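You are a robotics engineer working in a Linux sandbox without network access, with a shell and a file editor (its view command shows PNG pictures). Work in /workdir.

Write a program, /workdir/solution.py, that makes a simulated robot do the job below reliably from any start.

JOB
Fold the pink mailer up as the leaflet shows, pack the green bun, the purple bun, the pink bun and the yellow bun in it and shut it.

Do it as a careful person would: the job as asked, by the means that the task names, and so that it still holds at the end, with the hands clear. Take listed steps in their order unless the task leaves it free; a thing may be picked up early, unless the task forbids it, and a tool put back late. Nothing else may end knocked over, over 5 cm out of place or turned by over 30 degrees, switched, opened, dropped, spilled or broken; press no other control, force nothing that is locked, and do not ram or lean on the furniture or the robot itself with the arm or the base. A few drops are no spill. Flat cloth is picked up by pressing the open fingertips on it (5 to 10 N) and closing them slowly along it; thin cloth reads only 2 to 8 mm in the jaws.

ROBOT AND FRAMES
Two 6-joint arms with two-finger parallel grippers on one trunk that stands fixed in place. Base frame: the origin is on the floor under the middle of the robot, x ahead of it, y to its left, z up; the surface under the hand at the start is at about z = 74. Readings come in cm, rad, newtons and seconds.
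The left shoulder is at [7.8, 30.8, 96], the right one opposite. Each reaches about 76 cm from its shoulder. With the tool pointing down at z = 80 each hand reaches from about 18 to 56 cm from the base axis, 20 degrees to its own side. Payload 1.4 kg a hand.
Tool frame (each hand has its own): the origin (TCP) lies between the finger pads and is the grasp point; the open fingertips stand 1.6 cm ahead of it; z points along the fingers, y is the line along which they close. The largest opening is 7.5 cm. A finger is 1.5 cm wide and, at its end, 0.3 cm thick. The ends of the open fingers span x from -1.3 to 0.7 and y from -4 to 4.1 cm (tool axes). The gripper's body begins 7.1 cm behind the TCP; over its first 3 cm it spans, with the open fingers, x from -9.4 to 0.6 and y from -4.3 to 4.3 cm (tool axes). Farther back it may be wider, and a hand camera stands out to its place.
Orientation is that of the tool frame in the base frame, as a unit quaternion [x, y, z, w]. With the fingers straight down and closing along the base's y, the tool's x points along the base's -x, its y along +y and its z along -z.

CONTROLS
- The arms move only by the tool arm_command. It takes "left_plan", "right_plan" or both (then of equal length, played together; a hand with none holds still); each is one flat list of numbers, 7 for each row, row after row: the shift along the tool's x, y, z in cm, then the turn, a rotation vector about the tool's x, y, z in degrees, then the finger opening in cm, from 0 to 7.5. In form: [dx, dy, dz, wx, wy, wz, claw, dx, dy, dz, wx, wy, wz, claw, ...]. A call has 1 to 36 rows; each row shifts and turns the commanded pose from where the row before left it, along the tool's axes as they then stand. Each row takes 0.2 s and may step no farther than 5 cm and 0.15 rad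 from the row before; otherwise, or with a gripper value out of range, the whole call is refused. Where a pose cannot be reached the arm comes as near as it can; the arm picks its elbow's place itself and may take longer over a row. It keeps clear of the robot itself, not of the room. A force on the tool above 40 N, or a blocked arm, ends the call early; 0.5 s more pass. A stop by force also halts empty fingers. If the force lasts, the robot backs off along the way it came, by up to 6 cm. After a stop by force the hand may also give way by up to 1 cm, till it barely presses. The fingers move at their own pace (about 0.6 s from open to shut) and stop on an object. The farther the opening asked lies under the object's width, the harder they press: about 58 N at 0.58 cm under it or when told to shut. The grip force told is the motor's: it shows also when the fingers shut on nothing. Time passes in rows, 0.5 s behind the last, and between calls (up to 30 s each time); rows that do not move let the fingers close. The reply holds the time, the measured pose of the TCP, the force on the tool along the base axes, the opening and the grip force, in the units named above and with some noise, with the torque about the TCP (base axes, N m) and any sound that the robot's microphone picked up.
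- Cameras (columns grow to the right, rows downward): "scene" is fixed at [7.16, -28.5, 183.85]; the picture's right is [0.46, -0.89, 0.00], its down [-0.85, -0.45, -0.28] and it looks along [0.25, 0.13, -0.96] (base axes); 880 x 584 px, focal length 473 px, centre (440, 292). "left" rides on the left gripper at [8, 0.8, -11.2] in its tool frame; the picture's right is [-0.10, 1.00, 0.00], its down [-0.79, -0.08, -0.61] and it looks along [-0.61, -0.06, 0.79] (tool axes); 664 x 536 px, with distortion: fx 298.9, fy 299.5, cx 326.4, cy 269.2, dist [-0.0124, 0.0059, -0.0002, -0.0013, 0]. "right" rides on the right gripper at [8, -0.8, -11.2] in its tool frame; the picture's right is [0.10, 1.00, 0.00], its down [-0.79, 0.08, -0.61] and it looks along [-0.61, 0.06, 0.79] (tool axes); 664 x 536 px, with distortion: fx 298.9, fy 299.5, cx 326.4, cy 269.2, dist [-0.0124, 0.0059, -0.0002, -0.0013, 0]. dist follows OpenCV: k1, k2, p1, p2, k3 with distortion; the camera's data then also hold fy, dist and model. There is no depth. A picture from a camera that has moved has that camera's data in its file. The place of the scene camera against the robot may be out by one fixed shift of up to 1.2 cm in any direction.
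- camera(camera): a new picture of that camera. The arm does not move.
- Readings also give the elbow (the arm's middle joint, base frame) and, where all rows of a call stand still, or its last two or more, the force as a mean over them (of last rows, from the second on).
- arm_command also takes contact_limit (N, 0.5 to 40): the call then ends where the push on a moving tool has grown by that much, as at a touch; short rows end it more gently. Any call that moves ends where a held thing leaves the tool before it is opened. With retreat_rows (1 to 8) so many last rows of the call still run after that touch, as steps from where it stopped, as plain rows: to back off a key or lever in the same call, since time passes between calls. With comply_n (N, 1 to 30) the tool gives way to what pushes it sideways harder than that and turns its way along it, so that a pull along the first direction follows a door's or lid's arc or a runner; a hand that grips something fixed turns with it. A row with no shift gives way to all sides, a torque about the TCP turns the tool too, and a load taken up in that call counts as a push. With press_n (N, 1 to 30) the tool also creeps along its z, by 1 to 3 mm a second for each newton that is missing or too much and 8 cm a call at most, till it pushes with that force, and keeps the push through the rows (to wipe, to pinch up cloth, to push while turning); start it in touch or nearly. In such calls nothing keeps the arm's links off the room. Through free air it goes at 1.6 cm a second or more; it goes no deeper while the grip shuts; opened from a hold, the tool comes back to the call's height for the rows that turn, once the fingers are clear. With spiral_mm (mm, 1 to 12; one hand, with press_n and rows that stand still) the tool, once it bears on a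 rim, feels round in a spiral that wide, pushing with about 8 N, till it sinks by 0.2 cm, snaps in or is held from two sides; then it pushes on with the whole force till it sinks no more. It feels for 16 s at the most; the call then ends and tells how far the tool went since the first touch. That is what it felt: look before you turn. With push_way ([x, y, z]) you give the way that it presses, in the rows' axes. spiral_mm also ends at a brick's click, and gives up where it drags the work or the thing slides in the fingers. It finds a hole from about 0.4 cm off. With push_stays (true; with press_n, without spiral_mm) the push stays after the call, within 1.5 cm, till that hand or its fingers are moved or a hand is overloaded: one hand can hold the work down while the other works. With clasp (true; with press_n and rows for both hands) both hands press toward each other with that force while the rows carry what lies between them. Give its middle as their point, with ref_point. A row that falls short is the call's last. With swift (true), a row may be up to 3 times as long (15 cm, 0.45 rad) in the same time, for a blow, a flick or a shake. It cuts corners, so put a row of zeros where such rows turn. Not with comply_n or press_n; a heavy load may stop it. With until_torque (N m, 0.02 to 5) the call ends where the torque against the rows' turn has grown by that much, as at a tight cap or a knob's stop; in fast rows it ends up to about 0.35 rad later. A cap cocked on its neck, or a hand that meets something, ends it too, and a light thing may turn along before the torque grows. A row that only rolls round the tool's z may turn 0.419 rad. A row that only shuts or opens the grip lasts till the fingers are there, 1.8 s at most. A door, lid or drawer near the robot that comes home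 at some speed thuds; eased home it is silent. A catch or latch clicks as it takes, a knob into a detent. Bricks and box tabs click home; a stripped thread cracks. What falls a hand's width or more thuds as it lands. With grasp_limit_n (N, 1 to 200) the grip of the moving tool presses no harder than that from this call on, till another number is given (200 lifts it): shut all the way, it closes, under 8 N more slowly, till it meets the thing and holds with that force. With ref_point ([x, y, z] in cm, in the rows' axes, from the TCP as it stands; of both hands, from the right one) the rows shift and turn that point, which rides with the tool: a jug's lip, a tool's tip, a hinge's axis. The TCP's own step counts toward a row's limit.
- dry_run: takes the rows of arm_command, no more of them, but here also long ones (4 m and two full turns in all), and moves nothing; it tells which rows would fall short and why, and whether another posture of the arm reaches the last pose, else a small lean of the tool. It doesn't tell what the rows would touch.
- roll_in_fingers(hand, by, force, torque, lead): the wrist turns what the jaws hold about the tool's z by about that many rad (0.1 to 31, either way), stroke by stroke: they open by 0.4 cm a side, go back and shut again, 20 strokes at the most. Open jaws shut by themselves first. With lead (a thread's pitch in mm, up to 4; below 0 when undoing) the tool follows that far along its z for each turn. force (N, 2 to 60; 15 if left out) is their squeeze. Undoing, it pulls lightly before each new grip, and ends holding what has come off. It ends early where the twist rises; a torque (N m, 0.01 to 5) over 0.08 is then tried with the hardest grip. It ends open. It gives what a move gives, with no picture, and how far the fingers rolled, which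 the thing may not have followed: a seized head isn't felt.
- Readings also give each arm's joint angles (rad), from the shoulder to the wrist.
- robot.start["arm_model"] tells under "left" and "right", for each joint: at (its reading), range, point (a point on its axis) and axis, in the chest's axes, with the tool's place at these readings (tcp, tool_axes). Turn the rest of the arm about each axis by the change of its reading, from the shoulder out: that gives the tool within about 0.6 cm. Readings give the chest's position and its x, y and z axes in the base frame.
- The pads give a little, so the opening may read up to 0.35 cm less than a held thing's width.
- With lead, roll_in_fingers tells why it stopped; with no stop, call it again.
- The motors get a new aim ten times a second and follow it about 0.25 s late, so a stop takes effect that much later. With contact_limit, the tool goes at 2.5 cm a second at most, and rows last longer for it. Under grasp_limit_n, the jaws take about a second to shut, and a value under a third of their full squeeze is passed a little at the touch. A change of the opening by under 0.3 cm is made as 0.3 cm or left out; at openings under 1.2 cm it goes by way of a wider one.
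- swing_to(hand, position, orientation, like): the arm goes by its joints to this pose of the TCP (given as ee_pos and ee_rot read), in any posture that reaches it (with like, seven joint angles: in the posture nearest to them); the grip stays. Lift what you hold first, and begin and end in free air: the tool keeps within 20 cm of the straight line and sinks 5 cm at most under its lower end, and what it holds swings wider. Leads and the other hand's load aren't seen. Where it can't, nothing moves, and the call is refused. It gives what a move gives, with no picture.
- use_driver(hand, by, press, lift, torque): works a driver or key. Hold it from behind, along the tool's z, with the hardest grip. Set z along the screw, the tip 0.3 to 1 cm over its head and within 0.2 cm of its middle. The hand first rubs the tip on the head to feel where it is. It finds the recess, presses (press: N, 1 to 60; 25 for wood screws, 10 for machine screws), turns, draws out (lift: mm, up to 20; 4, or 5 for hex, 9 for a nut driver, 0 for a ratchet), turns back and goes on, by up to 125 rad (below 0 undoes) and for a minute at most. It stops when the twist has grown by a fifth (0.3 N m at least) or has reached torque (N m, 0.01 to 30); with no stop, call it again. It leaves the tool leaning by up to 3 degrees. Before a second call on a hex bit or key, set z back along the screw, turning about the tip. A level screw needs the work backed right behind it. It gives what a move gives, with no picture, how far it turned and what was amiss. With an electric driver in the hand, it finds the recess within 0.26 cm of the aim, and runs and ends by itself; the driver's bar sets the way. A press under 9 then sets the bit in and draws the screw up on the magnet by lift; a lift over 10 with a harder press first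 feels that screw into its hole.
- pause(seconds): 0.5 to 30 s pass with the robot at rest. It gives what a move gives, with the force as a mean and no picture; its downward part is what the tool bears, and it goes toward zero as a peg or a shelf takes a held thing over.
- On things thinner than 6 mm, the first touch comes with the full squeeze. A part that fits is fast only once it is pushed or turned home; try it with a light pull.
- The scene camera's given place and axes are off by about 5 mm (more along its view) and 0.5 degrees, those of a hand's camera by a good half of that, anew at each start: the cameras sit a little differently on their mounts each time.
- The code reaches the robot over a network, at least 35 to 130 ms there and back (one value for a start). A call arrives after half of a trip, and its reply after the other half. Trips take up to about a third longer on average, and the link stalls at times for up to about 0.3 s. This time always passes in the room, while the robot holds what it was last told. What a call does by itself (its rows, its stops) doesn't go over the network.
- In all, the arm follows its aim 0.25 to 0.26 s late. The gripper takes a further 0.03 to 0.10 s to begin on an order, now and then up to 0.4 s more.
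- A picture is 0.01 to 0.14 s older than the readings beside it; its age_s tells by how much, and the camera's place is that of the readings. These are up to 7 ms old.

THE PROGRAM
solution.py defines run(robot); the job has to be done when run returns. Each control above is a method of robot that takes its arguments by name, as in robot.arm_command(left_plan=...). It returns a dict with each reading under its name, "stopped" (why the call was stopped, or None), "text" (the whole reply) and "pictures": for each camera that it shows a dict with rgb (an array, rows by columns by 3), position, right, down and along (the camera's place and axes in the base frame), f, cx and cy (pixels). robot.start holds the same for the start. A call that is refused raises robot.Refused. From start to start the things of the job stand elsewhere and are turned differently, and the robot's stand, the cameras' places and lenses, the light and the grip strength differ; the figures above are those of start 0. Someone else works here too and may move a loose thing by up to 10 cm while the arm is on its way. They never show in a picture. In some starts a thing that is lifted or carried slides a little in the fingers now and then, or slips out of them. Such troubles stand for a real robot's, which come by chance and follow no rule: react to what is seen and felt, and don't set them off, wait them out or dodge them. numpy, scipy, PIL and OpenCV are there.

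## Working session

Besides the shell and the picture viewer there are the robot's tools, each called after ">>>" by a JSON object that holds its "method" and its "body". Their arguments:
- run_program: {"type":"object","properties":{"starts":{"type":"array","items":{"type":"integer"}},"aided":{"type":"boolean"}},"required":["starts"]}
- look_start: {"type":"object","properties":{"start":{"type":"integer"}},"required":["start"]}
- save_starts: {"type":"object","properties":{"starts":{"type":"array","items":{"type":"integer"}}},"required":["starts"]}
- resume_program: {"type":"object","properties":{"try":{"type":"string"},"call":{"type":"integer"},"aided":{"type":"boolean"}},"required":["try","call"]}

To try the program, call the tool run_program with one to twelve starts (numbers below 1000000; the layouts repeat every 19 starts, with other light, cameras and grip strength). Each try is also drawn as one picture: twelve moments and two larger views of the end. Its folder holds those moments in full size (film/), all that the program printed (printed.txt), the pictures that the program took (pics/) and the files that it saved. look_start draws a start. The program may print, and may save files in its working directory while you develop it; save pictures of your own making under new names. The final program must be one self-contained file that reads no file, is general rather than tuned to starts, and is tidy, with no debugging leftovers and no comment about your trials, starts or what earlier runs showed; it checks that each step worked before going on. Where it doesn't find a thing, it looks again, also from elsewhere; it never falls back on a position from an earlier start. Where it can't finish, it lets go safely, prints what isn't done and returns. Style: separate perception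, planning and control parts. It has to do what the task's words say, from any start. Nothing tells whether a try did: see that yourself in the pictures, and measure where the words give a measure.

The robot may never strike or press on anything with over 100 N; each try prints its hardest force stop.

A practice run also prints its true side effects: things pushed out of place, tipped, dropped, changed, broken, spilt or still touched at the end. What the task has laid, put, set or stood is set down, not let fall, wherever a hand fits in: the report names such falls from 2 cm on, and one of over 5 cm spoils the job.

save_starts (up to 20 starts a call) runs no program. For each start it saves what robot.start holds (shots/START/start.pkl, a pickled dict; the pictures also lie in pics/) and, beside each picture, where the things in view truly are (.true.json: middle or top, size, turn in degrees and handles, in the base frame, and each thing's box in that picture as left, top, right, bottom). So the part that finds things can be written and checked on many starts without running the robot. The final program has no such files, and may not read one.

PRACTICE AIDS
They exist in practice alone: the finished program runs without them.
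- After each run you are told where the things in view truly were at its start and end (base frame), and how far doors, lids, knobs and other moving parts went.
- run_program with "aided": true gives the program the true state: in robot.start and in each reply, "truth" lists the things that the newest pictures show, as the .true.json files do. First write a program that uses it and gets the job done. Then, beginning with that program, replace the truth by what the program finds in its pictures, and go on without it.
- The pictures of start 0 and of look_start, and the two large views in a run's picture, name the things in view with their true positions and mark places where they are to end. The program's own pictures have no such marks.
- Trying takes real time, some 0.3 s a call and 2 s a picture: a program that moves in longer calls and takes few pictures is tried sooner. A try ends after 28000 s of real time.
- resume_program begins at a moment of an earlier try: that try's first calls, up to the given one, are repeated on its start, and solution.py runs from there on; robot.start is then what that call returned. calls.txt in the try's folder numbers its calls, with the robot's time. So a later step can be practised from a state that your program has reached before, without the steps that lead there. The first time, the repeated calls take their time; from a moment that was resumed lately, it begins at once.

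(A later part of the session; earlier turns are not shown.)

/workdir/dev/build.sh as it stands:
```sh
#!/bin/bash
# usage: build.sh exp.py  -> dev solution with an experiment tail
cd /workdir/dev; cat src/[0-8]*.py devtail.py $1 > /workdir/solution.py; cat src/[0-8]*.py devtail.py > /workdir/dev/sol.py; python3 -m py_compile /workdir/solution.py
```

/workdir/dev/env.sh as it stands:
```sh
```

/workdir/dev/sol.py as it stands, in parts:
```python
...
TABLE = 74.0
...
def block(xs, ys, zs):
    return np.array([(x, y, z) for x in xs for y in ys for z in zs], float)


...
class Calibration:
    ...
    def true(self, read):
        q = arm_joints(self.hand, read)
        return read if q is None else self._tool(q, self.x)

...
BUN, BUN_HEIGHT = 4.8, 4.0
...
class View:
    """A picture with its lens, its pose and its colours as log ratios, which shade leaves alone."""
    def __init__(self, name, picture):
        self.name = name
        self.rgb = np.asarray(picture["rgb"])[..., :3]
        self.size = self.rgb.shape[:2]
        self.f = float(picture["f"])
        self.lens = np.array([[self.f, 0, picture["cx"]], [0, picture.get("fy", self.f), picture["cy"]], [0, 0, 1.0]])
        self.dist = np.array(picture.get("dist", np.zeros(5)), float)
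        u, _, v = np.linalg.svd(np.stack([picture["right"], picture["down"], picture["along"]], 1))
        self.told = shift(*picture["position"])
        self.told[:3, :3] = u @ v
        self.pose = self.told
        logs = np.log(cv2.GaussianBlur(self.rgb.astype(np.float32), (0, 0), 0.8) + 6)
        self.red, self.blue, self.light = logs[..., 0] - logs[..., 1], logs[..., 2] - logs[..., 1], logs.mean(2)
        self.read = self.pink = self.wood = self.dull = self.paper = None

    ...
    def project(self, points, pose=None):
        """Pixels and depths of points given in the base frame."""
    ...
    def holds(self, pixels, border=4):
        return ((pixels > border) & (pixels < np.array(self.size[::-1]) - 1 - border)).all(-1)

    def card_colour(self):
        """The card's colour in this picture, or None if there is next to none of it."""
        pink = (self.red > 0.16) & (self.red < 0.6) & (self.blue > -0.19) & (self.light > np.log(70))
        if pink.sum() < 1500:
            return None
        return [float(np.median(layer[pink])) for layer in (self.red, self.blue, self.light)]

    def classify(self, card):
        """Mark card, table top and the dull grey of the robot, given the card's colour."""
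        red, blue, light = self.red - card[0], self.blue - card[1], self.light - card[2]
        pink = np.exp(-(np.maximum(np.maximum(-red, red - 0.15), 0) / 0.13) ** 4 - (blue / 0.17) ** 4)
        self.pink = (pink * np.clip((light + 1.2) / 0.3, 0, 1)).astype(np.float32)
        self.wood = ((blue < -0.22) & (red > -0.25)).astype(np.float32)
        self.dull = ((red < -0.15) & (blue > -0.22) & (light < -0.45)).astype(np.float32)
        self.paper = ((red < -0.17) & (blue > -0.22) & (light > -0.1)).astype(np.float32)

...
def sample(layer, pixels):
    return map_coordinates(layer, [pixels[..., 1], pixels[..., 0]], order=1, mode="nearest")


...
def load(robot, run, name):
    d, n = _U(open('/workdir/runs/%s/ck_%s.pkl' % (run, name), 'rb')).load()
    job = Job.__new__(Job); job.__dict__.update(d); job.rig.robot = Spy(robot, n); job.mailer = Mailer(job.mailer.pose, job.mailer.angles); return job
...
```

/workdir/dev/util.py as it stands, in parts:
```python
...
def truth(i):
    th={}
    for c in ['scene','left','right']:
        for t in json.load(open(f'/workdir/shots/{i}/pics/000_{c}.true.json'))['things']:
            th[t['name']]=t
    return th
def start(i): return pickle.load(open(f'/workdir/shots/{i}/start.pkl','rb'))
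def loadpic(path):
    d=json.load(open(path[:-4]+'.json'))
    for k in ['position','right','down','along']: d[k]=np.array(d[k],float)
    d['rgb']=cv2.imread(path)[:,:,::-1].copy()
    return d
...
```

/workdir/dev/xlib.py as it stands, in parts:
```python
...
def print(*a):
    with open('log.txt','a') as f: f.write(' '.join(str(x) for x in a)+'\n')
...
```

View /workdir/start0/pics/000_scene.png

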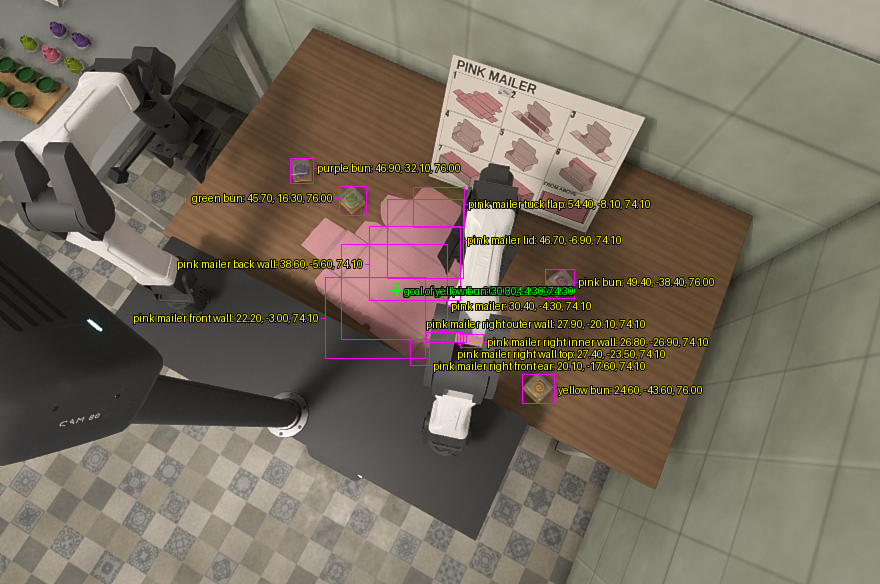

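View /workdir/pics/m.png

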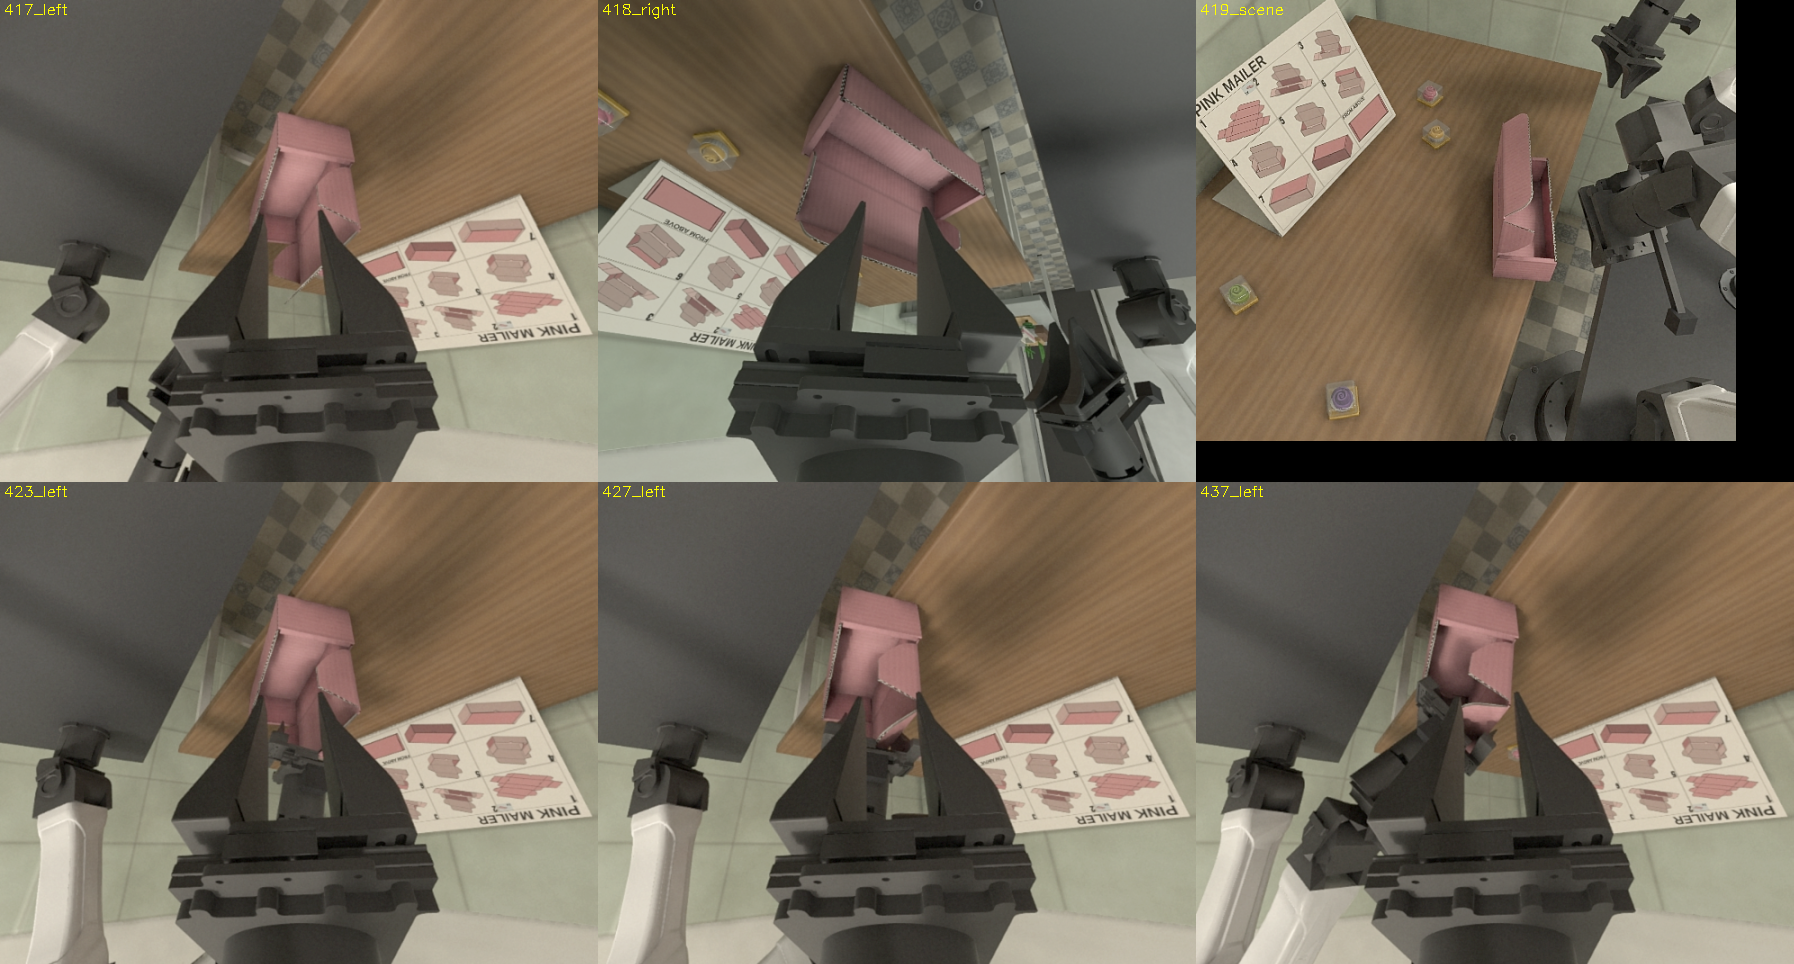

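```bash
cd /workdir/dev; . env.sh; cat util.py; python3 - <<'E'
import json,cv2,numpy as np
rows=[]
for i in range(19):
    T=json.load(open(f'../shots/{i}/pics/000_scene.true.json')); T=T if isinstance(T,list) else T.get('things',T)
    im=cv2.imread(f'../shots/{i}/pics/000_scene.png'); col=[]
    d={t['name']:t for t in T}
    if i==0: print(d['green bun'])
    s=''
    for c in ('green','purple','pink','yellow'):
        t=d.get(c+' bun')
        if t is None: col.append(np.zeros((100,100,3),np.uint8)); s+=' ---'; continue
        b=t['box']; u,v=int((b[0]+b[2])/2),int((b[1]+b[3])/2); p=cv2.copyMakeBorder(im,30,30,30,30,0)[v+5:v+55,u+5:u+55]
        col.append(cv2.resize(p,(100,100),interpolation=cv2.INTER_CUBIC)); s+=' (%.0f %.0f %.0f)'%(*t['centre'][:2],(t['yaw']+45)%90-45)
    rows.append(np.vstack(col)); print(i,s, json.load(open(f'../shots/{i}/pics/000_scene.json'))['position'], json.load(open(f'../shots/{i}/pics/000_scene.json'))['f'])
cv2.imwrite('../pics/m.png',np.hstack(rows))
E
```

```text
import json, pickle, numpy as np, cv2
np.set_printoptions(precision=2,suppress=True,linewidth=200)
def truth(i):
    th={}
    for c in ['scene','left','right']:
        for t in json.load(open(f'/workdir/shots/{i}/pics/000_{c}.true.json'))['things']:
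            th[t['name']]=t
    return th
def start(i): return pickle.load(open(f'/workdir/shots/{i}/start.pkl','rb'))
def loadpic(path):
    d=json.load(open(path[:-4]+'.json'))
    for k in ['position','right','down','along']: d[k]=np.array(d[k],float)
    d['rgb']=cv2.imread(path)[:,:,::-1].copy()
    return d
def project(p,P):
    P=np.asarray(P,float); d=P-p['position']
    z=d@p['along']; x=d@p['right']/z; y=d@p['down']/z
    if 'dist' in p:
        k1,k2,p1,p2,k3=p['dist']; r2=x*x+y*y; g=1+k1*r2+k2*r2*r2+k3*r2**3
        x,y=x*g+2*p1*x*y+p2*(r2+2*x*x), y*g+p1*(r2+2*y*y)+2*p2*x*y
    return np.stack([p['cx']+p['f']*x,p['cy']+p.get('fy',p['f'])*y],-1)
def rz(a): return np.array([[np.cos(a),-np.sin(a),0],[np.sin(a),np.cos(a),0],[0,0,1]])
{'name': 'green bun', 'centre': [45.7, 16.3, 76.0], 'size': [4.8, 4.8, 4.0], 'yaw': -110.0, 'tilt': 0, 'foot_top_z': [74.0, 78.0], 'box': [339, 186, 366, 215]}
0  (46 16 -20) (47 32 34) (49 -38 -30) (25 -44 -18) [7.16, -28.5, 183.85] 473.1
1  (60 18 -3) (34 32 -31) (68 -42 7) (28 -41 -16) [30.92, -75.57, 157.01] 778.6
2  (58 16 -18) (42 17 43) (40 -38 19) (45 -58 -37) [-14.61, -23.24, 212.3] 802.3Traceback (most recent call last):
  File "<stdin>", line 12, in <module>
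KeyError: 'box'
```

View /workdir/pics/m.png

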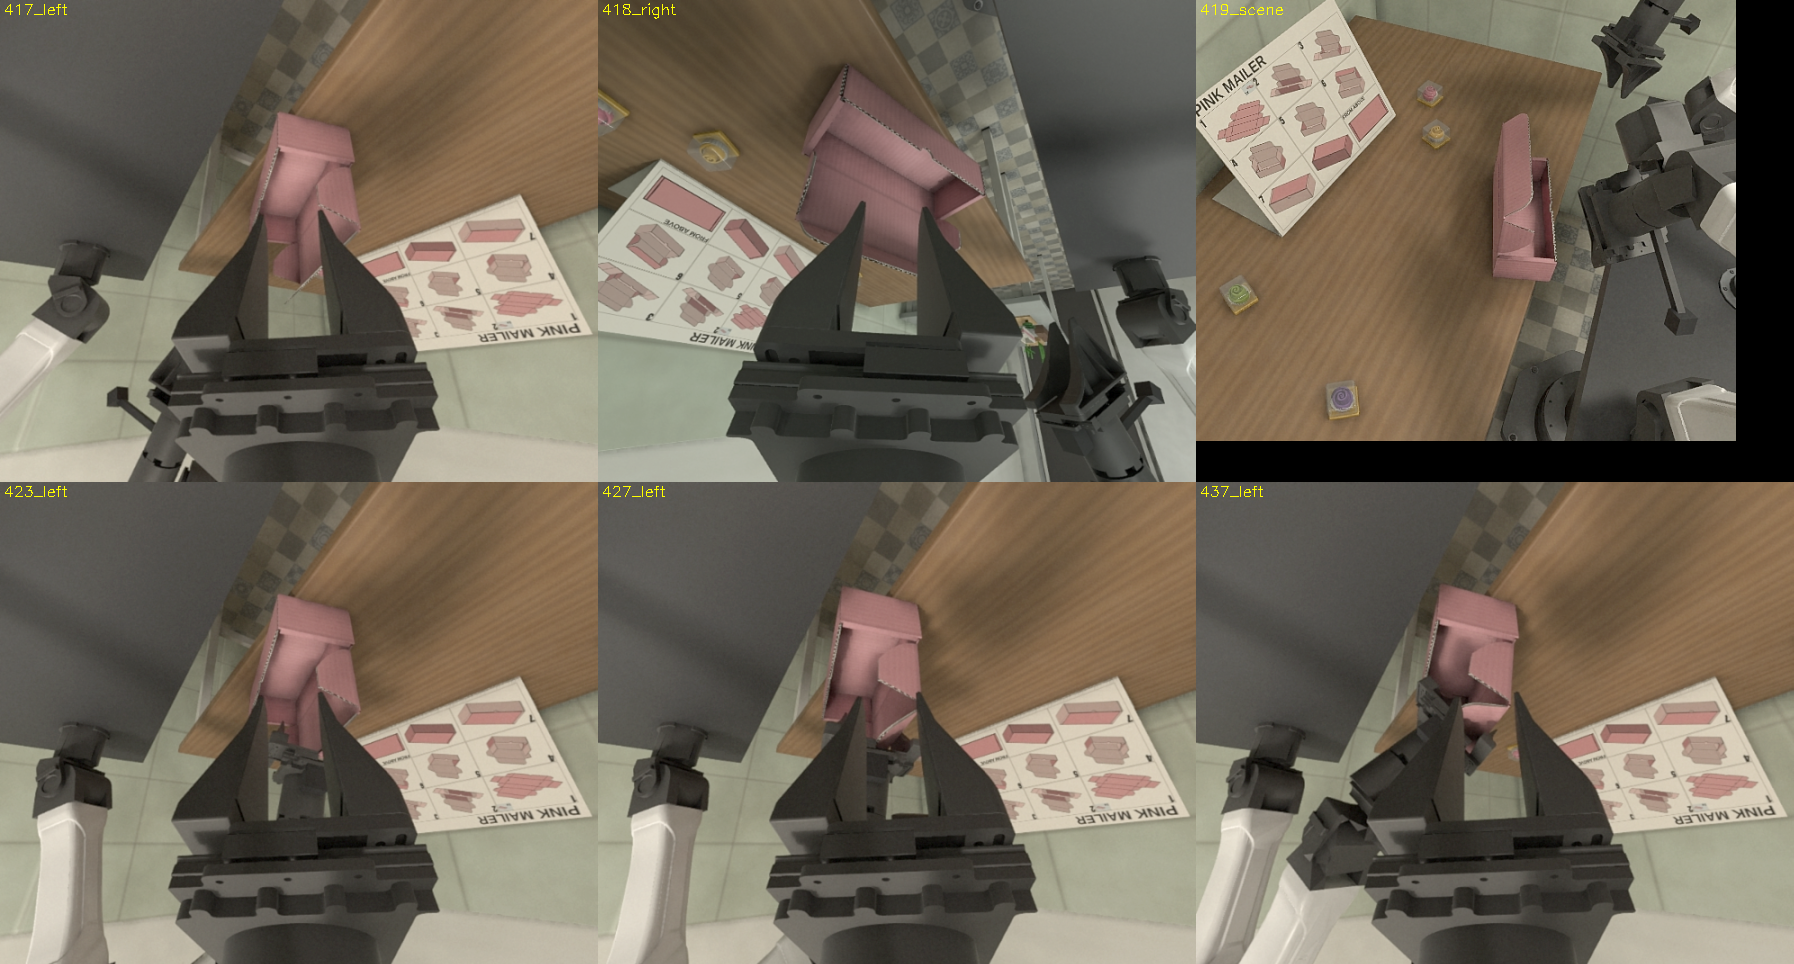

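```bash
cd /workdir/dev; . env.sh; python3 - <<'E'
import json,cv2,numpy as np,util
rows=[]
for i in range(19):
    d=util.truth(i); col=[]; s=''
    for c in ('green','purple','pink','yellow'):
        t=d.get(c+' bun')
        if t is None: col+= [np.zeros((100,100,3),np.uint8)]*2; s+=' ---'; continue
        s+=' (%.0f %.0f %.0f)'%(*t['centre'][:2],(t['yaw']+45)%90-45)
        for cam in ('scene','left' if c in ('green','purple') else 'right'):
            p=util.loadpic(f'../shots/{i}/pics/000_{cam}.png'); u,v=util.project(p,t['centre']); z=(np.array(t['centre'])-p['position'])@p['along']; r=5.5*p['f']/abs(z)
            M=np.array([[50/r,0,50-u*50/r],[0,50/r,50-v*50/r]])
            col.append(cv2.warpAffine(p['rgb'][...,::-1].copy(),M,(100,100),flags=cv2.INTER_CUBIC))
    p=util.loadpic(f'../shots/{i}/pics/000_scene.png')
    rows.append(np.vstack(col)); print(i,s,p['position'],p['f'])
cv2.imwrite('../pics/m.png',np.hstack(rows))
E
```

```text
0  (46 16 -20) (47 32 34) (49 -38 -30) (25 -44 -18) [  7.16 -28.5  183.85] 473.1
1  (60 18 -3) (34 32 -31) (68 -42 7) (28 -41 -16) [ 30.92 -75.57 157.01] 778.6
2  (58 16 -18) (42 17 43) (40 -38 19) (45 -58 -37) [-14.61 -23.24 212.3 ] 802.3
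3  (53 20 39) (36 23 -26) (50 -45 44) (31 -48 -16) [  8.49  64.36 187.68] 802.3
4  (32 38 -4) (45 27 -23) (28 -24 -25) (25 -43 -44) [ 16.09  74.37 139.54] 743.1
5  (47 13 -29) (62 20 41) (34 -45 13) (45 -49 35) [ 28.24  62.53 136.77] 802.3
6  (52 30 34) (25 33 43) (47 -27 -28) (27 -26 12) [ 19.02  -3.01 178.35] 485.8
7  (56 30 4) (60 17 -8) (66 -34 5) (53 -44 -10) [ 18.45  56.21 158.32] 658.4
8  (55 15 -12) (34 20 -31) (42 -54 40) (66 -39 -35) [-34.91 139.99 225.35] 802.3
9  (32 31 -31) (58 24 -31) (48 -28 -37) (39 -46 16) [ 11.44  58.24 148.32] 582.2
10  (76 28 -28) (50 37 32) (64 -38 -14) (58 -25 -25) [ 26.87  58.95 158.7 ] 582.1
11  (19 20 3) (35 18 -27) (57 -37 -2) (33 -43 -40) [ 10.91 -25.4  172.15] 501.6
12  (29 19 -16) (32 27 -9) (50 -30 34) (33 -42 14) [-37.   137.36 230.57] 802.3
13  (35 26 15) (44 35 -28) (62 -26 -8) (50 -32 -12) [ 22.13 -65.   141.95] 787.0
14  (55 18 18) (67 16 28) (56 -38 10) (45 -38 3) [ 14.99  22.24 175.18] 802.3
15  (27 33 34) (50 18 -39) (19 -45 34) (52 -30 15) [ 21.7   66.41 145.41] 577.7
16  (36 40 33) (53 38 -22) (51 -31 21) (29 -26 -26) [ 26.83  77.46 137.15] 683.2
17  (26 40 19) (40 39 39) (24 -23 -8) (40 -30 -14) [-22.69 100.71 208.13] 802.3
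18  (41 48 15) (51 37 -26) (55 -26 -16) (44 -42 -21) [-52.24 103.88 194.26] 802.3
```

View /workdir/pics/m.png

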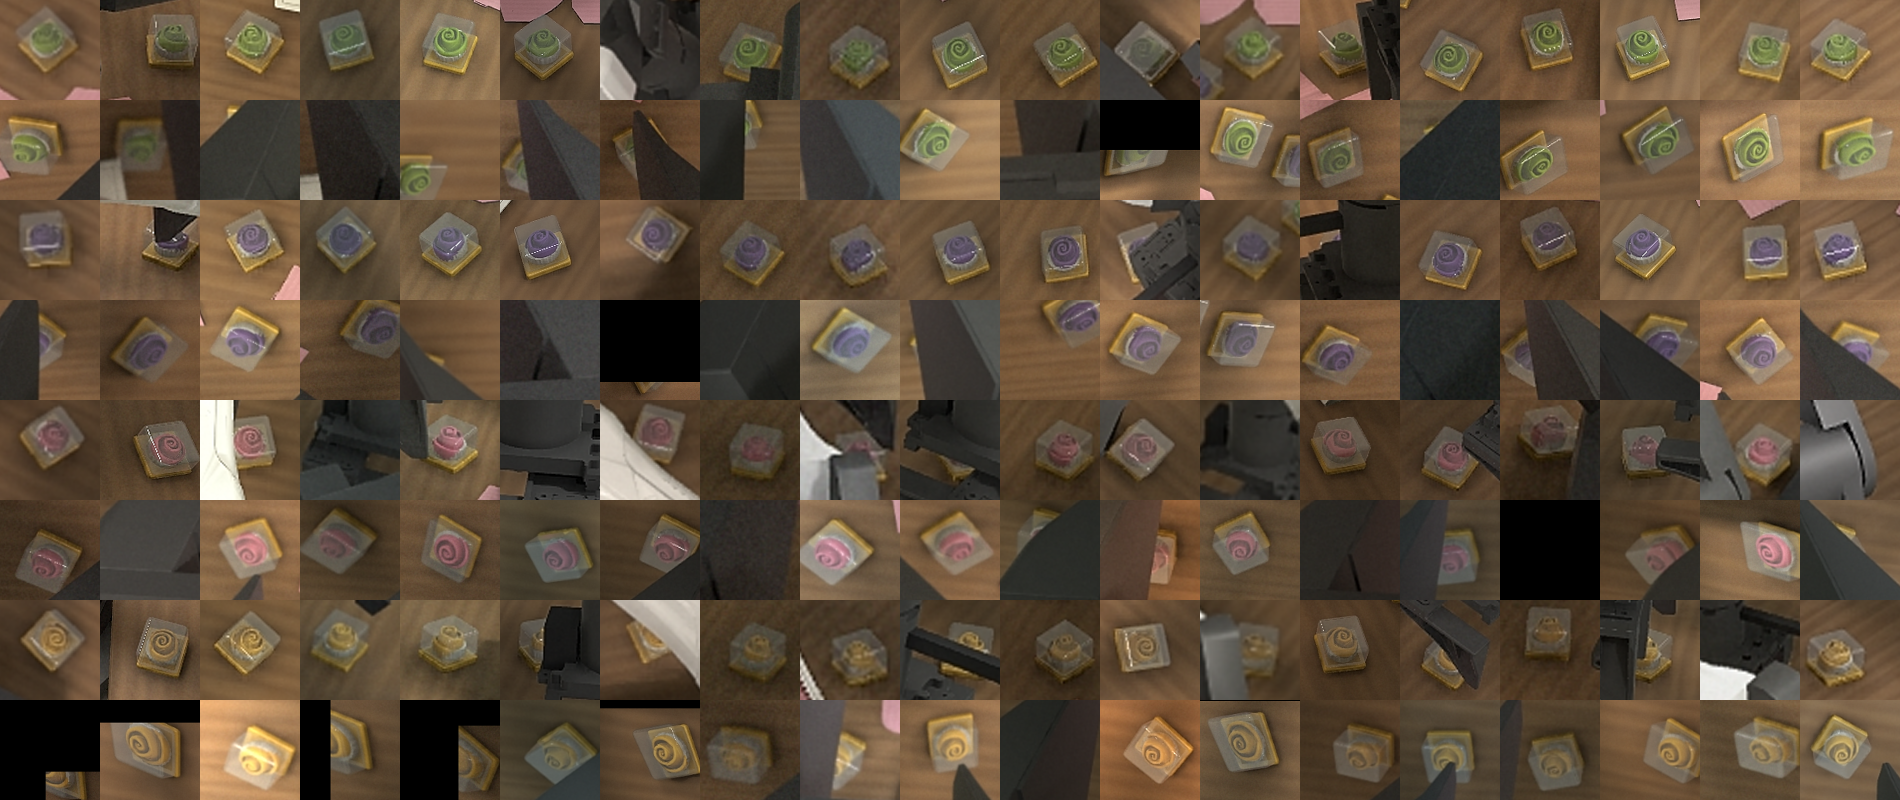

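```bash
cd /workdir/dev; . env.sh; ./build.sh x1.py; cat > /tmp/b1.py <<'E'
from sol import *
import util
out=[]
for i in range(19):
    d=util.truth(i); st=util.start(i); v=View('scene',st['pictures']['scene']); card=v.card_colour(); v.classify(card)
    xs,ys=np.arange(14,84,0.25),np.arange(-68,68,0.25); g=np.stack(np.meshgrid(xs,ys,[TABLE+2.2],indexing='ij'),-1)[:,:,0]
    px,_=v.project(g); ok=v.holds(px); R,B,L,W=(sample(l,px) for l in (v.red,v.blue,v.light,v.wood))
    w=(W>0.5)&ok; wr,wb=np.median(R[w]),np.median(B[w])
    print(i,'card',np.round(card,2),'wood %.2f %.2f'%(wr-card[0],wb-card[1]),'sd %.2f %.2f'%(R[w].std(),B[w].std()),np.percentile(B[w]-wb,[5,95]).round(2))
    if i in (0,3,7,8,12,13):
        a=np.dstack([128+(B-wb)*200,128+(L-np.median(L[w]))*100,128+(R-wr)*400]).clip(0,255).astype(np.uint8)*ok[...,None]
        rgb=np.dstack([sample(v.rgb[...,k],px) for k in (2,1,0)])*ok[...,None]
        out.append(np.hstack([rgb[::-1,::-1],a[::-1,::-1]]))
cv2.imwrite('../pics/m.png',np.hstack([np.vstack(out[:3]),np.vstack(out[3:])]))
E
python3 /tmp/b1.py
```

```text
0 card [0.34 0.   4.96] wood -0.06 -0.33 sd 0.02 0.02 [-0.03  0.03]
1 card [ 0.35 -0.03  4.95] wood -0.08 -0.31 sd 0.02 0.05 [-0.05  0.07]
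2 card [ 0.31 -0.06  5.08] wood -0.05 -0.33 sd 0.02 0.03 [-0.03  0.03]
3 card [0.26 0.02 4.86] wood -0.08 -0.33 sd 0.02 0.03 [-0.03  0.04]
4 card [ 0.26 -0.    5.12] wood -0.07 -0.33 sd 0.03 0.04 [-0.03  0.04]
5 card [0.31 0.02 4.89] wood -0.08 -0.33 sd 0.02 0.03 [-0.02  0.04]
6 card [ 0.34 -0.02  4.98] wood -0.07 -0.33 sd 0.02 0.03 [-0.03  0.06]
7 card [ 0.32 -0.04  4.76] wood -0.08 -0.34 sd 0.02 0.04 [-0.05  0.05]
8 card [0.3  0.01 4.79] wood -0.06 -0.33 sd 0.02 0.03 [-0.04  0.04]
9 card [ 0.3 -0.   4.9] wood -0.06 -0.34 sd 0.02 0.03 [-0.02  0.04]
10 card [ 0.34 -0.05  4.82] wood -0.08 -0.33 sd 0.02 0.04 [-0.04  0.05]
11 card [ 0.33 -0.02  5.02] wood -0.06 -0.33 sd 0.02 0.03 [-0.03  0.05]
12 card [ 0.31 -0.02  4.84] wood -0.07 -0.34 sd 0.02 0.03 [-0.03  0.05]
13 card [ 0.37 -0.06  4.93] wood -0.07 -0.33 sd 0.02 0.04 [-0.05  0.06]
14 card [0.34 0.   4.88] wood -0.07 -0.33 sd 0.02 0.03 [-0.03  0.04]
15 card [ 0.37 -0.06  4.83] wood -0.07 -0.34 sd 0.03 0.04 [-0.05  0.05]
16 card [0.29 0.   4.99] wood -0.06 -0.33 sd 0.02 0.04 [-0.02  0.04]
17 card [ 0.3  -0.01  5.04] wood -0.05 -0.34 sd 0.02 0.03 [-0.03  0.04]
18 card [0.3  0.03 5.11] wood -0.05 -0.34 sd 0.02 0.03 [-0.02  0.04]
```

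View /workdir/pics/m.png

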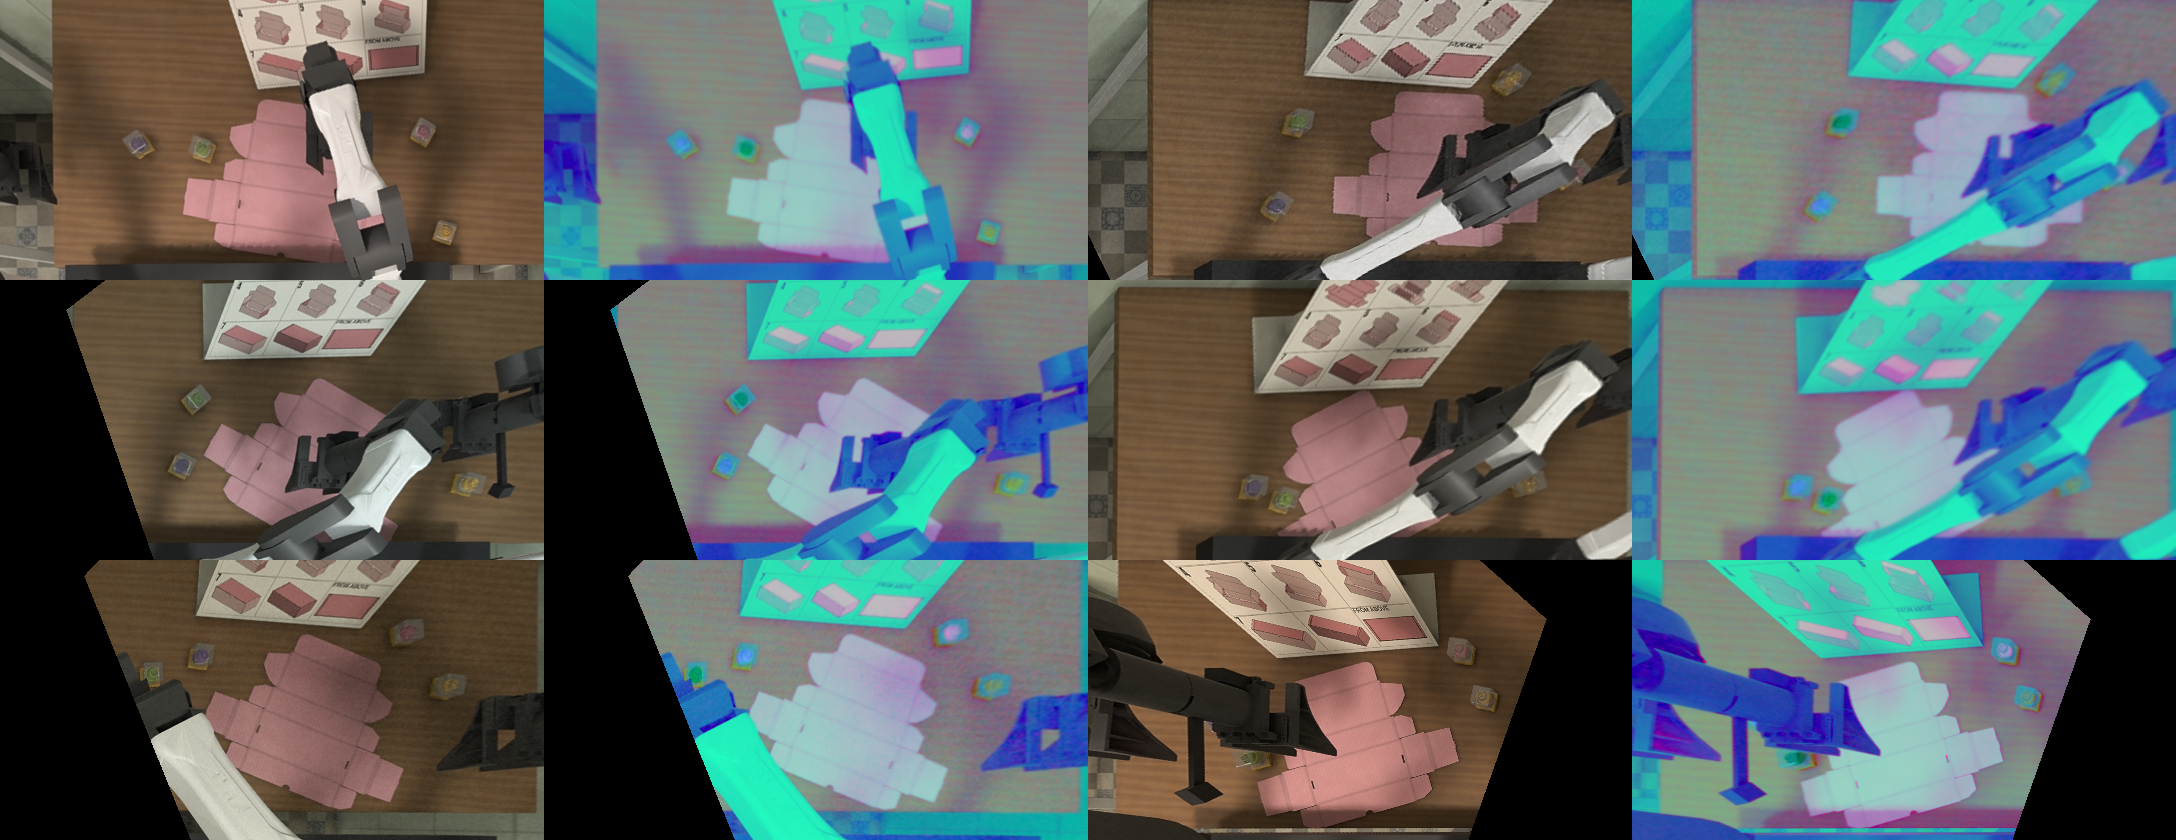

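```bash
cd /workdir/dev; . env.sh; cat > src/34_buns.py <<'E'
BUN_COLOURS = {"green": (-0.45, -0.42), "purple": (-0.27, 0.14), "pink": (0.0, -0.03), "yellow": (-0.15, -0.42)}
PACK = np.vstack([block((-2.4, 2.4), (-2.4, 2.4), (0, 0.55)), block((-2.15, 2.15), (-2.15, 2.15), [BUN_HEIGHT])])


def bun_layers(view):
    """Colour against the card's, what is bare table, what may be part of a bun's pack, and that pack's gold foot."""
    red, blue = view.red - view.card[0], view.blue - view.card[1]
    wood = view.wood > 0
    if wood.sum() < 500:
        return red, blue, *np.zeros((3, *view.size), np.float32)
    off_red, off_blue = red - np.median(red[wood][::7]), blue - np.median(blue[wood][::7])
    odd = np.clip((np.hypot(off_red / 0.07, off_blue / 0.11) - 0.6) / 0.8, 0, 1)
    bare = (1 - odd).astype(np.float32)
    around = cv2.blur(view.light * bare, (71, 71)) / (cv2.blur(bare, (71, 71)) + 1e-4)
    pack = odd * (view.light > around - 0.25) * ((view.light < around + 0.6) | (blue < -0.3))
    return red, blue, bare, pack.astype(np.float32), (pack * (off_blue < -0.12)).astype(np.float32)


def spot_buns(view):
    """Small coloured things amid bare table: a list of (score, colour, x, y)."""
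    cell = 0.4
    xs, ys = np.arange(8, 88, cell), np.arange(-72, 72, cell)
    pixels, depth = view.project(np.stack(np.meshgrid(xs, ys, [TABLE + 2.1], indexing="ij"), -1)[:, :, 0])
    known = view.holds(pixels) & (depth > 8) & (depth < view.f / 2.5)
    red, blue, bare, pack, gold = ((sample(layer, pixels) * known).astype(np.float32) for layer in bun_layers(view))
    radii = np.hypot(*np.meshgrid(*[np.arange(-15, 16) * cell] * 2))

    def mean(layer, inner, outer):
        ring = ((radii >= inner) & (radii <= outer)).astype(np.float32)
        return cv2.filter2D(layer, -1, ring / ring.sum())

    score = mean(pack, 0, 2.6) * np.minimum(mean(bare, 4.4, 6.0) + 0.25, 1)
    foot, colour = mean(gold, 1.5, 4.5), np.dstack([mean(red, 0, 1.1), mean(blue, 0, 1.1)])
    spots = []
    for i, j in zip(*np.nonzero((score > 0.25) & (score == cv2.dilate(score, np.ones((13, 13)))))):
        misses = {name: np.linalg.norm((colour[i, j] - hue) * (1.3, 1)) for name, hue in BUN_COLOURS.items()}
        name = min(misses, key=misses.get)
        spots.append((float(score[i, j]), name, xs[i], ys[j], colour[i, j], foot[i, j], mean(bare, 4.4, 6.0)[i, j], misses[name]))
    return spots


E
sed -i 's/        red, blue, light = self.red - card\[0\]/        self.card = card\n&/; s/self.read = self.pink = self.wood = self.dull = self.paper = None/self.read = self.card = self.pink = self.wood = self.dull = self.paper = None/' src/30_vision.py
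./build.sh x1.py; cat > /tmp/b2.py <<'E'
from sol import *
import util
for i in range(19):
    d=util.truth(i); st=util.start(i)
    for cam in ('scene','left','right'):
        v=View(cam,st['pictures'][cam]); card=v.card_colour()
        if card is None: continue
        v.classify(card)
        for s,n,x,y,c,f,b,miss in spot_buns(v):
            dd={k:np.hypot(d[k+' bun']['centre'][0]-x,d[k+' bun']['centre'][1]-y) for k in BUN_COLOURS}; k=min(dd,key=dd.get)
            print(k if dd[k]<(3 if cam=='scene' else 6) else 'FALSE',cam,i,n,'s %.2f d %.1f (%.0f %.0f)'%(s,dd[k],x,y),c,'foot %.3f bare %.2f miss %.2f'%(f,b,miss))
E
time python3 /tmp/b2.py | sort > /tmp/b2.txt; grep -c FALSE /tmp/b2.txt; grep -v FALSE /tmp/b2.txt | awk '$2=="scene"' | cut -c1-110
```

```text
1158
green scene 0 green s 0.99 d 1.7 (47 18) [-0.38 -0.42] foot 0.103 bare 1.00 miss 0.09
green scene 10 green s 0.97 d 1.7 (74 28) [-0.42 -0.47] foot 0.130 bare 1.00 miss 0.07
green scene 11 purple s 0.79 d 0.9 (19 21) [-0.32 -0.13] foot 0.008 bare 0.54 miss 0.28
green scene 12 green s 0.95 d 0.6 (28 20) [-0.38 -0.41] foot 0.189 bare 0.72 miss 0.09
green scene 13 green s 0.72 d 3.0 (34 29) [-0.31 -0.29] foot 0.019 bare 0.52 miss 0.22
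green scene 14 green s 0.98 d 1.1 (54 18) [-0.41 -0.45] foot 0.099 bare 1.00 miss 0.05
green scene 15 green s 0.94 d 2.1 (28 31) [-0.42 -0.48] foot 0.116 bare 0.98 miss 0.08
green scene 16 green s 0.98 d 1.2 (37 39) [-0.41 -0.5 ] foot 0.142 bare 0.96 miss 0.10
green scene 17 green s 1.00 d 1.5 (24 40) [-0.39 -0.51] foot 0.135 bare 1.00 miss 0.12
green scene 18 green s 1.00 d 1.3 (42 48) [-0.39 -0.51] foot 0.211 bare 0.98 miss 0.12
green scene 18 green s 1.00 d 1.5 (43 48) [-0.39 -0.49] foot 0.210 bare 0.95 miss 0.11
green scene 18 green s 1.00 d 1.6 (43 48) [-0.39 -0.49] foot 0.210 bare 0.96 miss 0.11
green scene 2 green s 0.99 d 1.6 (59 17) [-0.38 -0.48] foot 0.158 bare 0.91 miss 0.11
green scene 3 green s 0.97 d 1.9 (54 18) [-0.4  -0.36] foot 0.060 bare 0.99 miss 0.08
green scene 4 green s 1.00 d 1.8 (33 37) [-0.41 -0.5 ] foot 0.198 bare 0.92 miss 0.09
green scene 5 green s 1.00 d 1.2 (48 12) [-0.4  -0.34] foot 0.106 bare 0.76 miss 0.10
green scene 7 green s 0.75 d 0.9 (56 30) [-0.41 -0.42] foot 0.138 bare 0.53 miss 0.06
green scene 8 green s 1.00 d 0.7 (54 14) [-0.4  -0.42] foot 0.118 bare 0.84 miss 0.07
green scene 8 green s 1.00 d 1.0 (54 15) [-0.41 -0.43] foot 0.148 bare 0.90 miss 0.06
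green scene 8 green s 1.00 d 1.1 (54 14) [-0.4  -0.42] foot 0.137 bare 0.87 miss 0.06
green scene 9 green s 0.97 d 0.9 (32 31) [-0.41 -0.46] foot 0.121 bare 1.00 miss 0.07
pink scene 0 pink s 0.95 d 1.8 (51 -38) [-0.01  0.01] foot 0.055 bare 1.00 miss 0.04
pink scene 1 pink s 0.95 d 1.8 (70 -42) [-0.04  0.  ] foot 0.068 bare 1.00 miss 0.06
pink scene 1 pink s 0.95 d 2.2 (70 -42) [-0.04  0.  ] foot 0.064 bare 0.99 miss 0.07
pink scene 10 pink s 1.00 d 1.4 (63 -38) [0.03 0.02] foot 0.077 bare 0.86 miss 0.06
pink scene 10 pink s 1.00 d 1.7 (63 -39) [0.02 0.02] foot 0.060 bare 0.83 miss 0.05
pink scene 10 pink s 1.00 d 2.0 (63 -39) [0.01 0.01] foot 0.035 bare 0.81 miss 0.05
pink scene 11 pink s 0.96 d 0.9 (57 -36) [-0.09 -0.02] foot 0.024 bare 0.74 miss 0.12
pink scene 13 pink s 0.89 d 1.5 (60 -26) [-0.05 -0.03] foot 0.093 bare 0.96 miss 0.07
pink scene 14 pink s 0.99 d 1.7 (56 -36) [0.02 0.01] foot 0.089 bare 0.75 miss 0.04
pink scene 16 pink s 0.70 d 2.4 (51 -28) [-0.07 -0.04] foot 0.039 bare 0.53 miss 0.09
pink scene 16 pink s 0.87 d 2.7 (52 -33) [-0.15 -0.07] foot 0.000 bare 0.63 miss 0.20
pink scene 17 pink s 0.67 d 2.0 (23 -25) [ 0.01 -0.  ] foot 0.007 bare 0.46 miss 0.03
pink scene 2 pink s 0.77 d 1.7 (41 -38) [-0.03 -0.01] foot 0.044 bare 0.61 miss 0.05
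pink scene 4 pink s 0.85 d 1.0 (28 -24) [-0.01 -0.05] foot 0.131 bare 0.65 miss 0.02
pink scene 6 pink s 0.85 d 2.8 (49 -28) [-0.03 -0.  ] foot 0.007 bare 0.67 miss 0.05
pink scene 7 pink s 1.00 d 0.5 (66 -34) [0.01 0.02] foot 0.059 bare 0.81 miss 0.05
pink scene 7 pink s 1.00 d 0.9 (66 -35) [-0.    0.01] foot 0.033 bare 0.80 miss 0.04
pink scene 7 pink s 1.00 d 1.3 (66 -35) [-0.02 -0.  ] foot 0.017 bare 0.79 miss 0.04
pink scene 7 pink s 1.00 d 1.7 (66 -36) [-0.05 -0.02] foot 0.013 bare 0.79 miss 0.07
pink scene 8 pink s 0.66 d 1.6 (40 -54) [-0.12 -0.02] foot 0.000 bare 0.44 miss 0.16
purple scene 0 purple s 1.00 d 2.4 (48 34) [-0.21  0.11] foot 0.023 bare 0.95 miss 0.08
purple scene 1 purple s 0.67 d 2.1 (36 32) [-0.21  0.11] foot 0.060 bare 0.82 miss 0.09
purple scene 10 purple s 0.97 d 1.6 (48 37) [-0.19  0.22] foot 0.081 bare 1.00 miss 0.13
purple scene 11 purple s 0.47 d 2.0 (34 20) [-0.23 -0.02] foot 0.003 bare 0.53 miss 0.17
purple scene 12 purple s 1.00 d 1.3 (32 26) [-0.21  0.14] foot 0.071 bare 0.79 miss 0.07
purple scene 14 purple s 0.98 d 0.9 (66 17) [-0.21  0.18] foot 0.123 bare 1.00 miss 0.09
purple scene 15 purple s 0.96 d 1.7 (51 16) [-0.22  0.13] foot 0.105 bare 0.97 miss 0.07
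purple scene 16 purple s 0.99 d 1.5 (54 37) [-0.19  0.19] foot 0.120 bare 0.98 miss 0.12
purple scene 17 purple s 0.97 d 1.7 (39 37) [-0.18  0.17] foot 0.069 bare 0.81 miss 0.13
purple scene 18 purple s 0.97 d 1.8 (53 38) [-0.18  0.17] foot 0.021 bare 0.86 miss 0.12
purple scene 2 purple s 0.98 d 1.6 (44 17) [-0.18  0.18] foot 0.079 bare 0.99 miss 0.12
purple scene 3 purple s 0.99 d 1.8 (38 22) [-0.25  0.13] foot 0.060 bare 0.99 miss 0.03
purple scene 4 purple s 0.98 d 1.7 (46 26) [-0.21  0.15] foot 0.089 bare 0.95 miss 0.08
purple scene 5 purple s 0.96 d 2.5 (64 19) [-0.2   0.17] foot 0.003 bare 0.86 miss 0.09
purple scene 6 purple s 0.96 d 1.7 (26 32) [-0.19  0.18] foot 0.002 bare 0.92 miss 0.11
purple scene 7 purple s 0.99 d 0.3 (60 17) [-0.2  0.2] foot 0.101 bare 0.97 miss 0.11
purple scene 8 purple s 1.00 d 0.8 (33 20) [-0.22  0.15] foot 0.074 bare 0.91 miss 0.07
purple scene 9 purple s 0.99 d 1.0 (57 23) [-0.19  0.19] foot 0.090 bare 0.98 miss 0.11
yellow scene 0 yellow s 0.86 d 1.4 (26 -44) [-0.09 -0.5 ] foot 0.034 bare 1.00 miss 0.11
yellow scene 1 yellow s 0.79 d 1.7 (29 -40) [-0.15 -0.34] foot 0.049 bare 0.94 miss 0.08
yellow scene 10 yellow s 0.87 d 2.2 (57 -27) [-0.17 -0.3 ] foot 0.013 bare 0.81 miss 0.13
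yellow scene 11 yellow s 0.79 d 0.5 (33 -42) [-0.14 -0.34] foot 0.024 bare 1.00 miss 0.09
yellow scene 12 yellow s 0.58 d 2.7 (32 -40) [-0.21 -0.21] foot 0.038 bare 0.39 miss 0.23
yellow scene 12 yellow s 0.71 d 2.3 (34 -44) [-0.17 -0.26] foot 0.000 bare 0.54 miss 0.16
yellow scene 13 yellow s 0.93 d 1.0 (50 -31) [-0.17 -0.3 ] foot 0.074 bare 1.00 miss 0.12
yellow scene 14 yellow s 0.60 d 2.8 (44 -36) [-0.17 -0.33] foot 0.046 bare 0.74 miss 0.10
yellow scene 15 yellow s 0.87 d 1.5 (53 -31) [-0.18 -0.27] foot 0.073 bare 0.77 miss 0.16
yellow scene 16 yellow s 0.54 d 2.5 (29 -23) [-0.14 -0.36] foot 0.095 bare 0.48 miss 0.06
yellow scene 18 yellow s 0.95 d 1.5 (45 -42) [-0.1  -0.46] foot 0.084 bare 0.80 miss 0.07
yellow scene 2 yellow s 0.91 d 1.5 (46 -58) [-0.11 -0.45] foot 0.075 bare 0.98 miss 0.06
yellow scene 3 yellow s 0.96 d 1.4 (33 -48) [-0.15 -0.42] foot 0.240 bare 0.88 miss 0.00
yellow scene 4 yellow s 0.92 d 1.1 (25 -42) [-0.18 -0.28] foot 0.211 bare 0.74 miss 0.14
yellow scene 7 yellow s 0.88 d 2.2 (53 -46) [-0.16 -0.33] foot 0.031 bare 0.78 miss 0.09
yellow scene 7 yellow s 0.90 d 2.1 (52 -43) [-0.18 -0.32] foot 0.123 bare 0.79 miss 0.11
yellow scene 8 yellow s 0.97 d 0.9 (65 -40) [-0.15 -0.39] foot 0.058 bare 0.80 miss 0.03
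real	0m8.326s
user	0m8.348s
sys	0m0.180s
```

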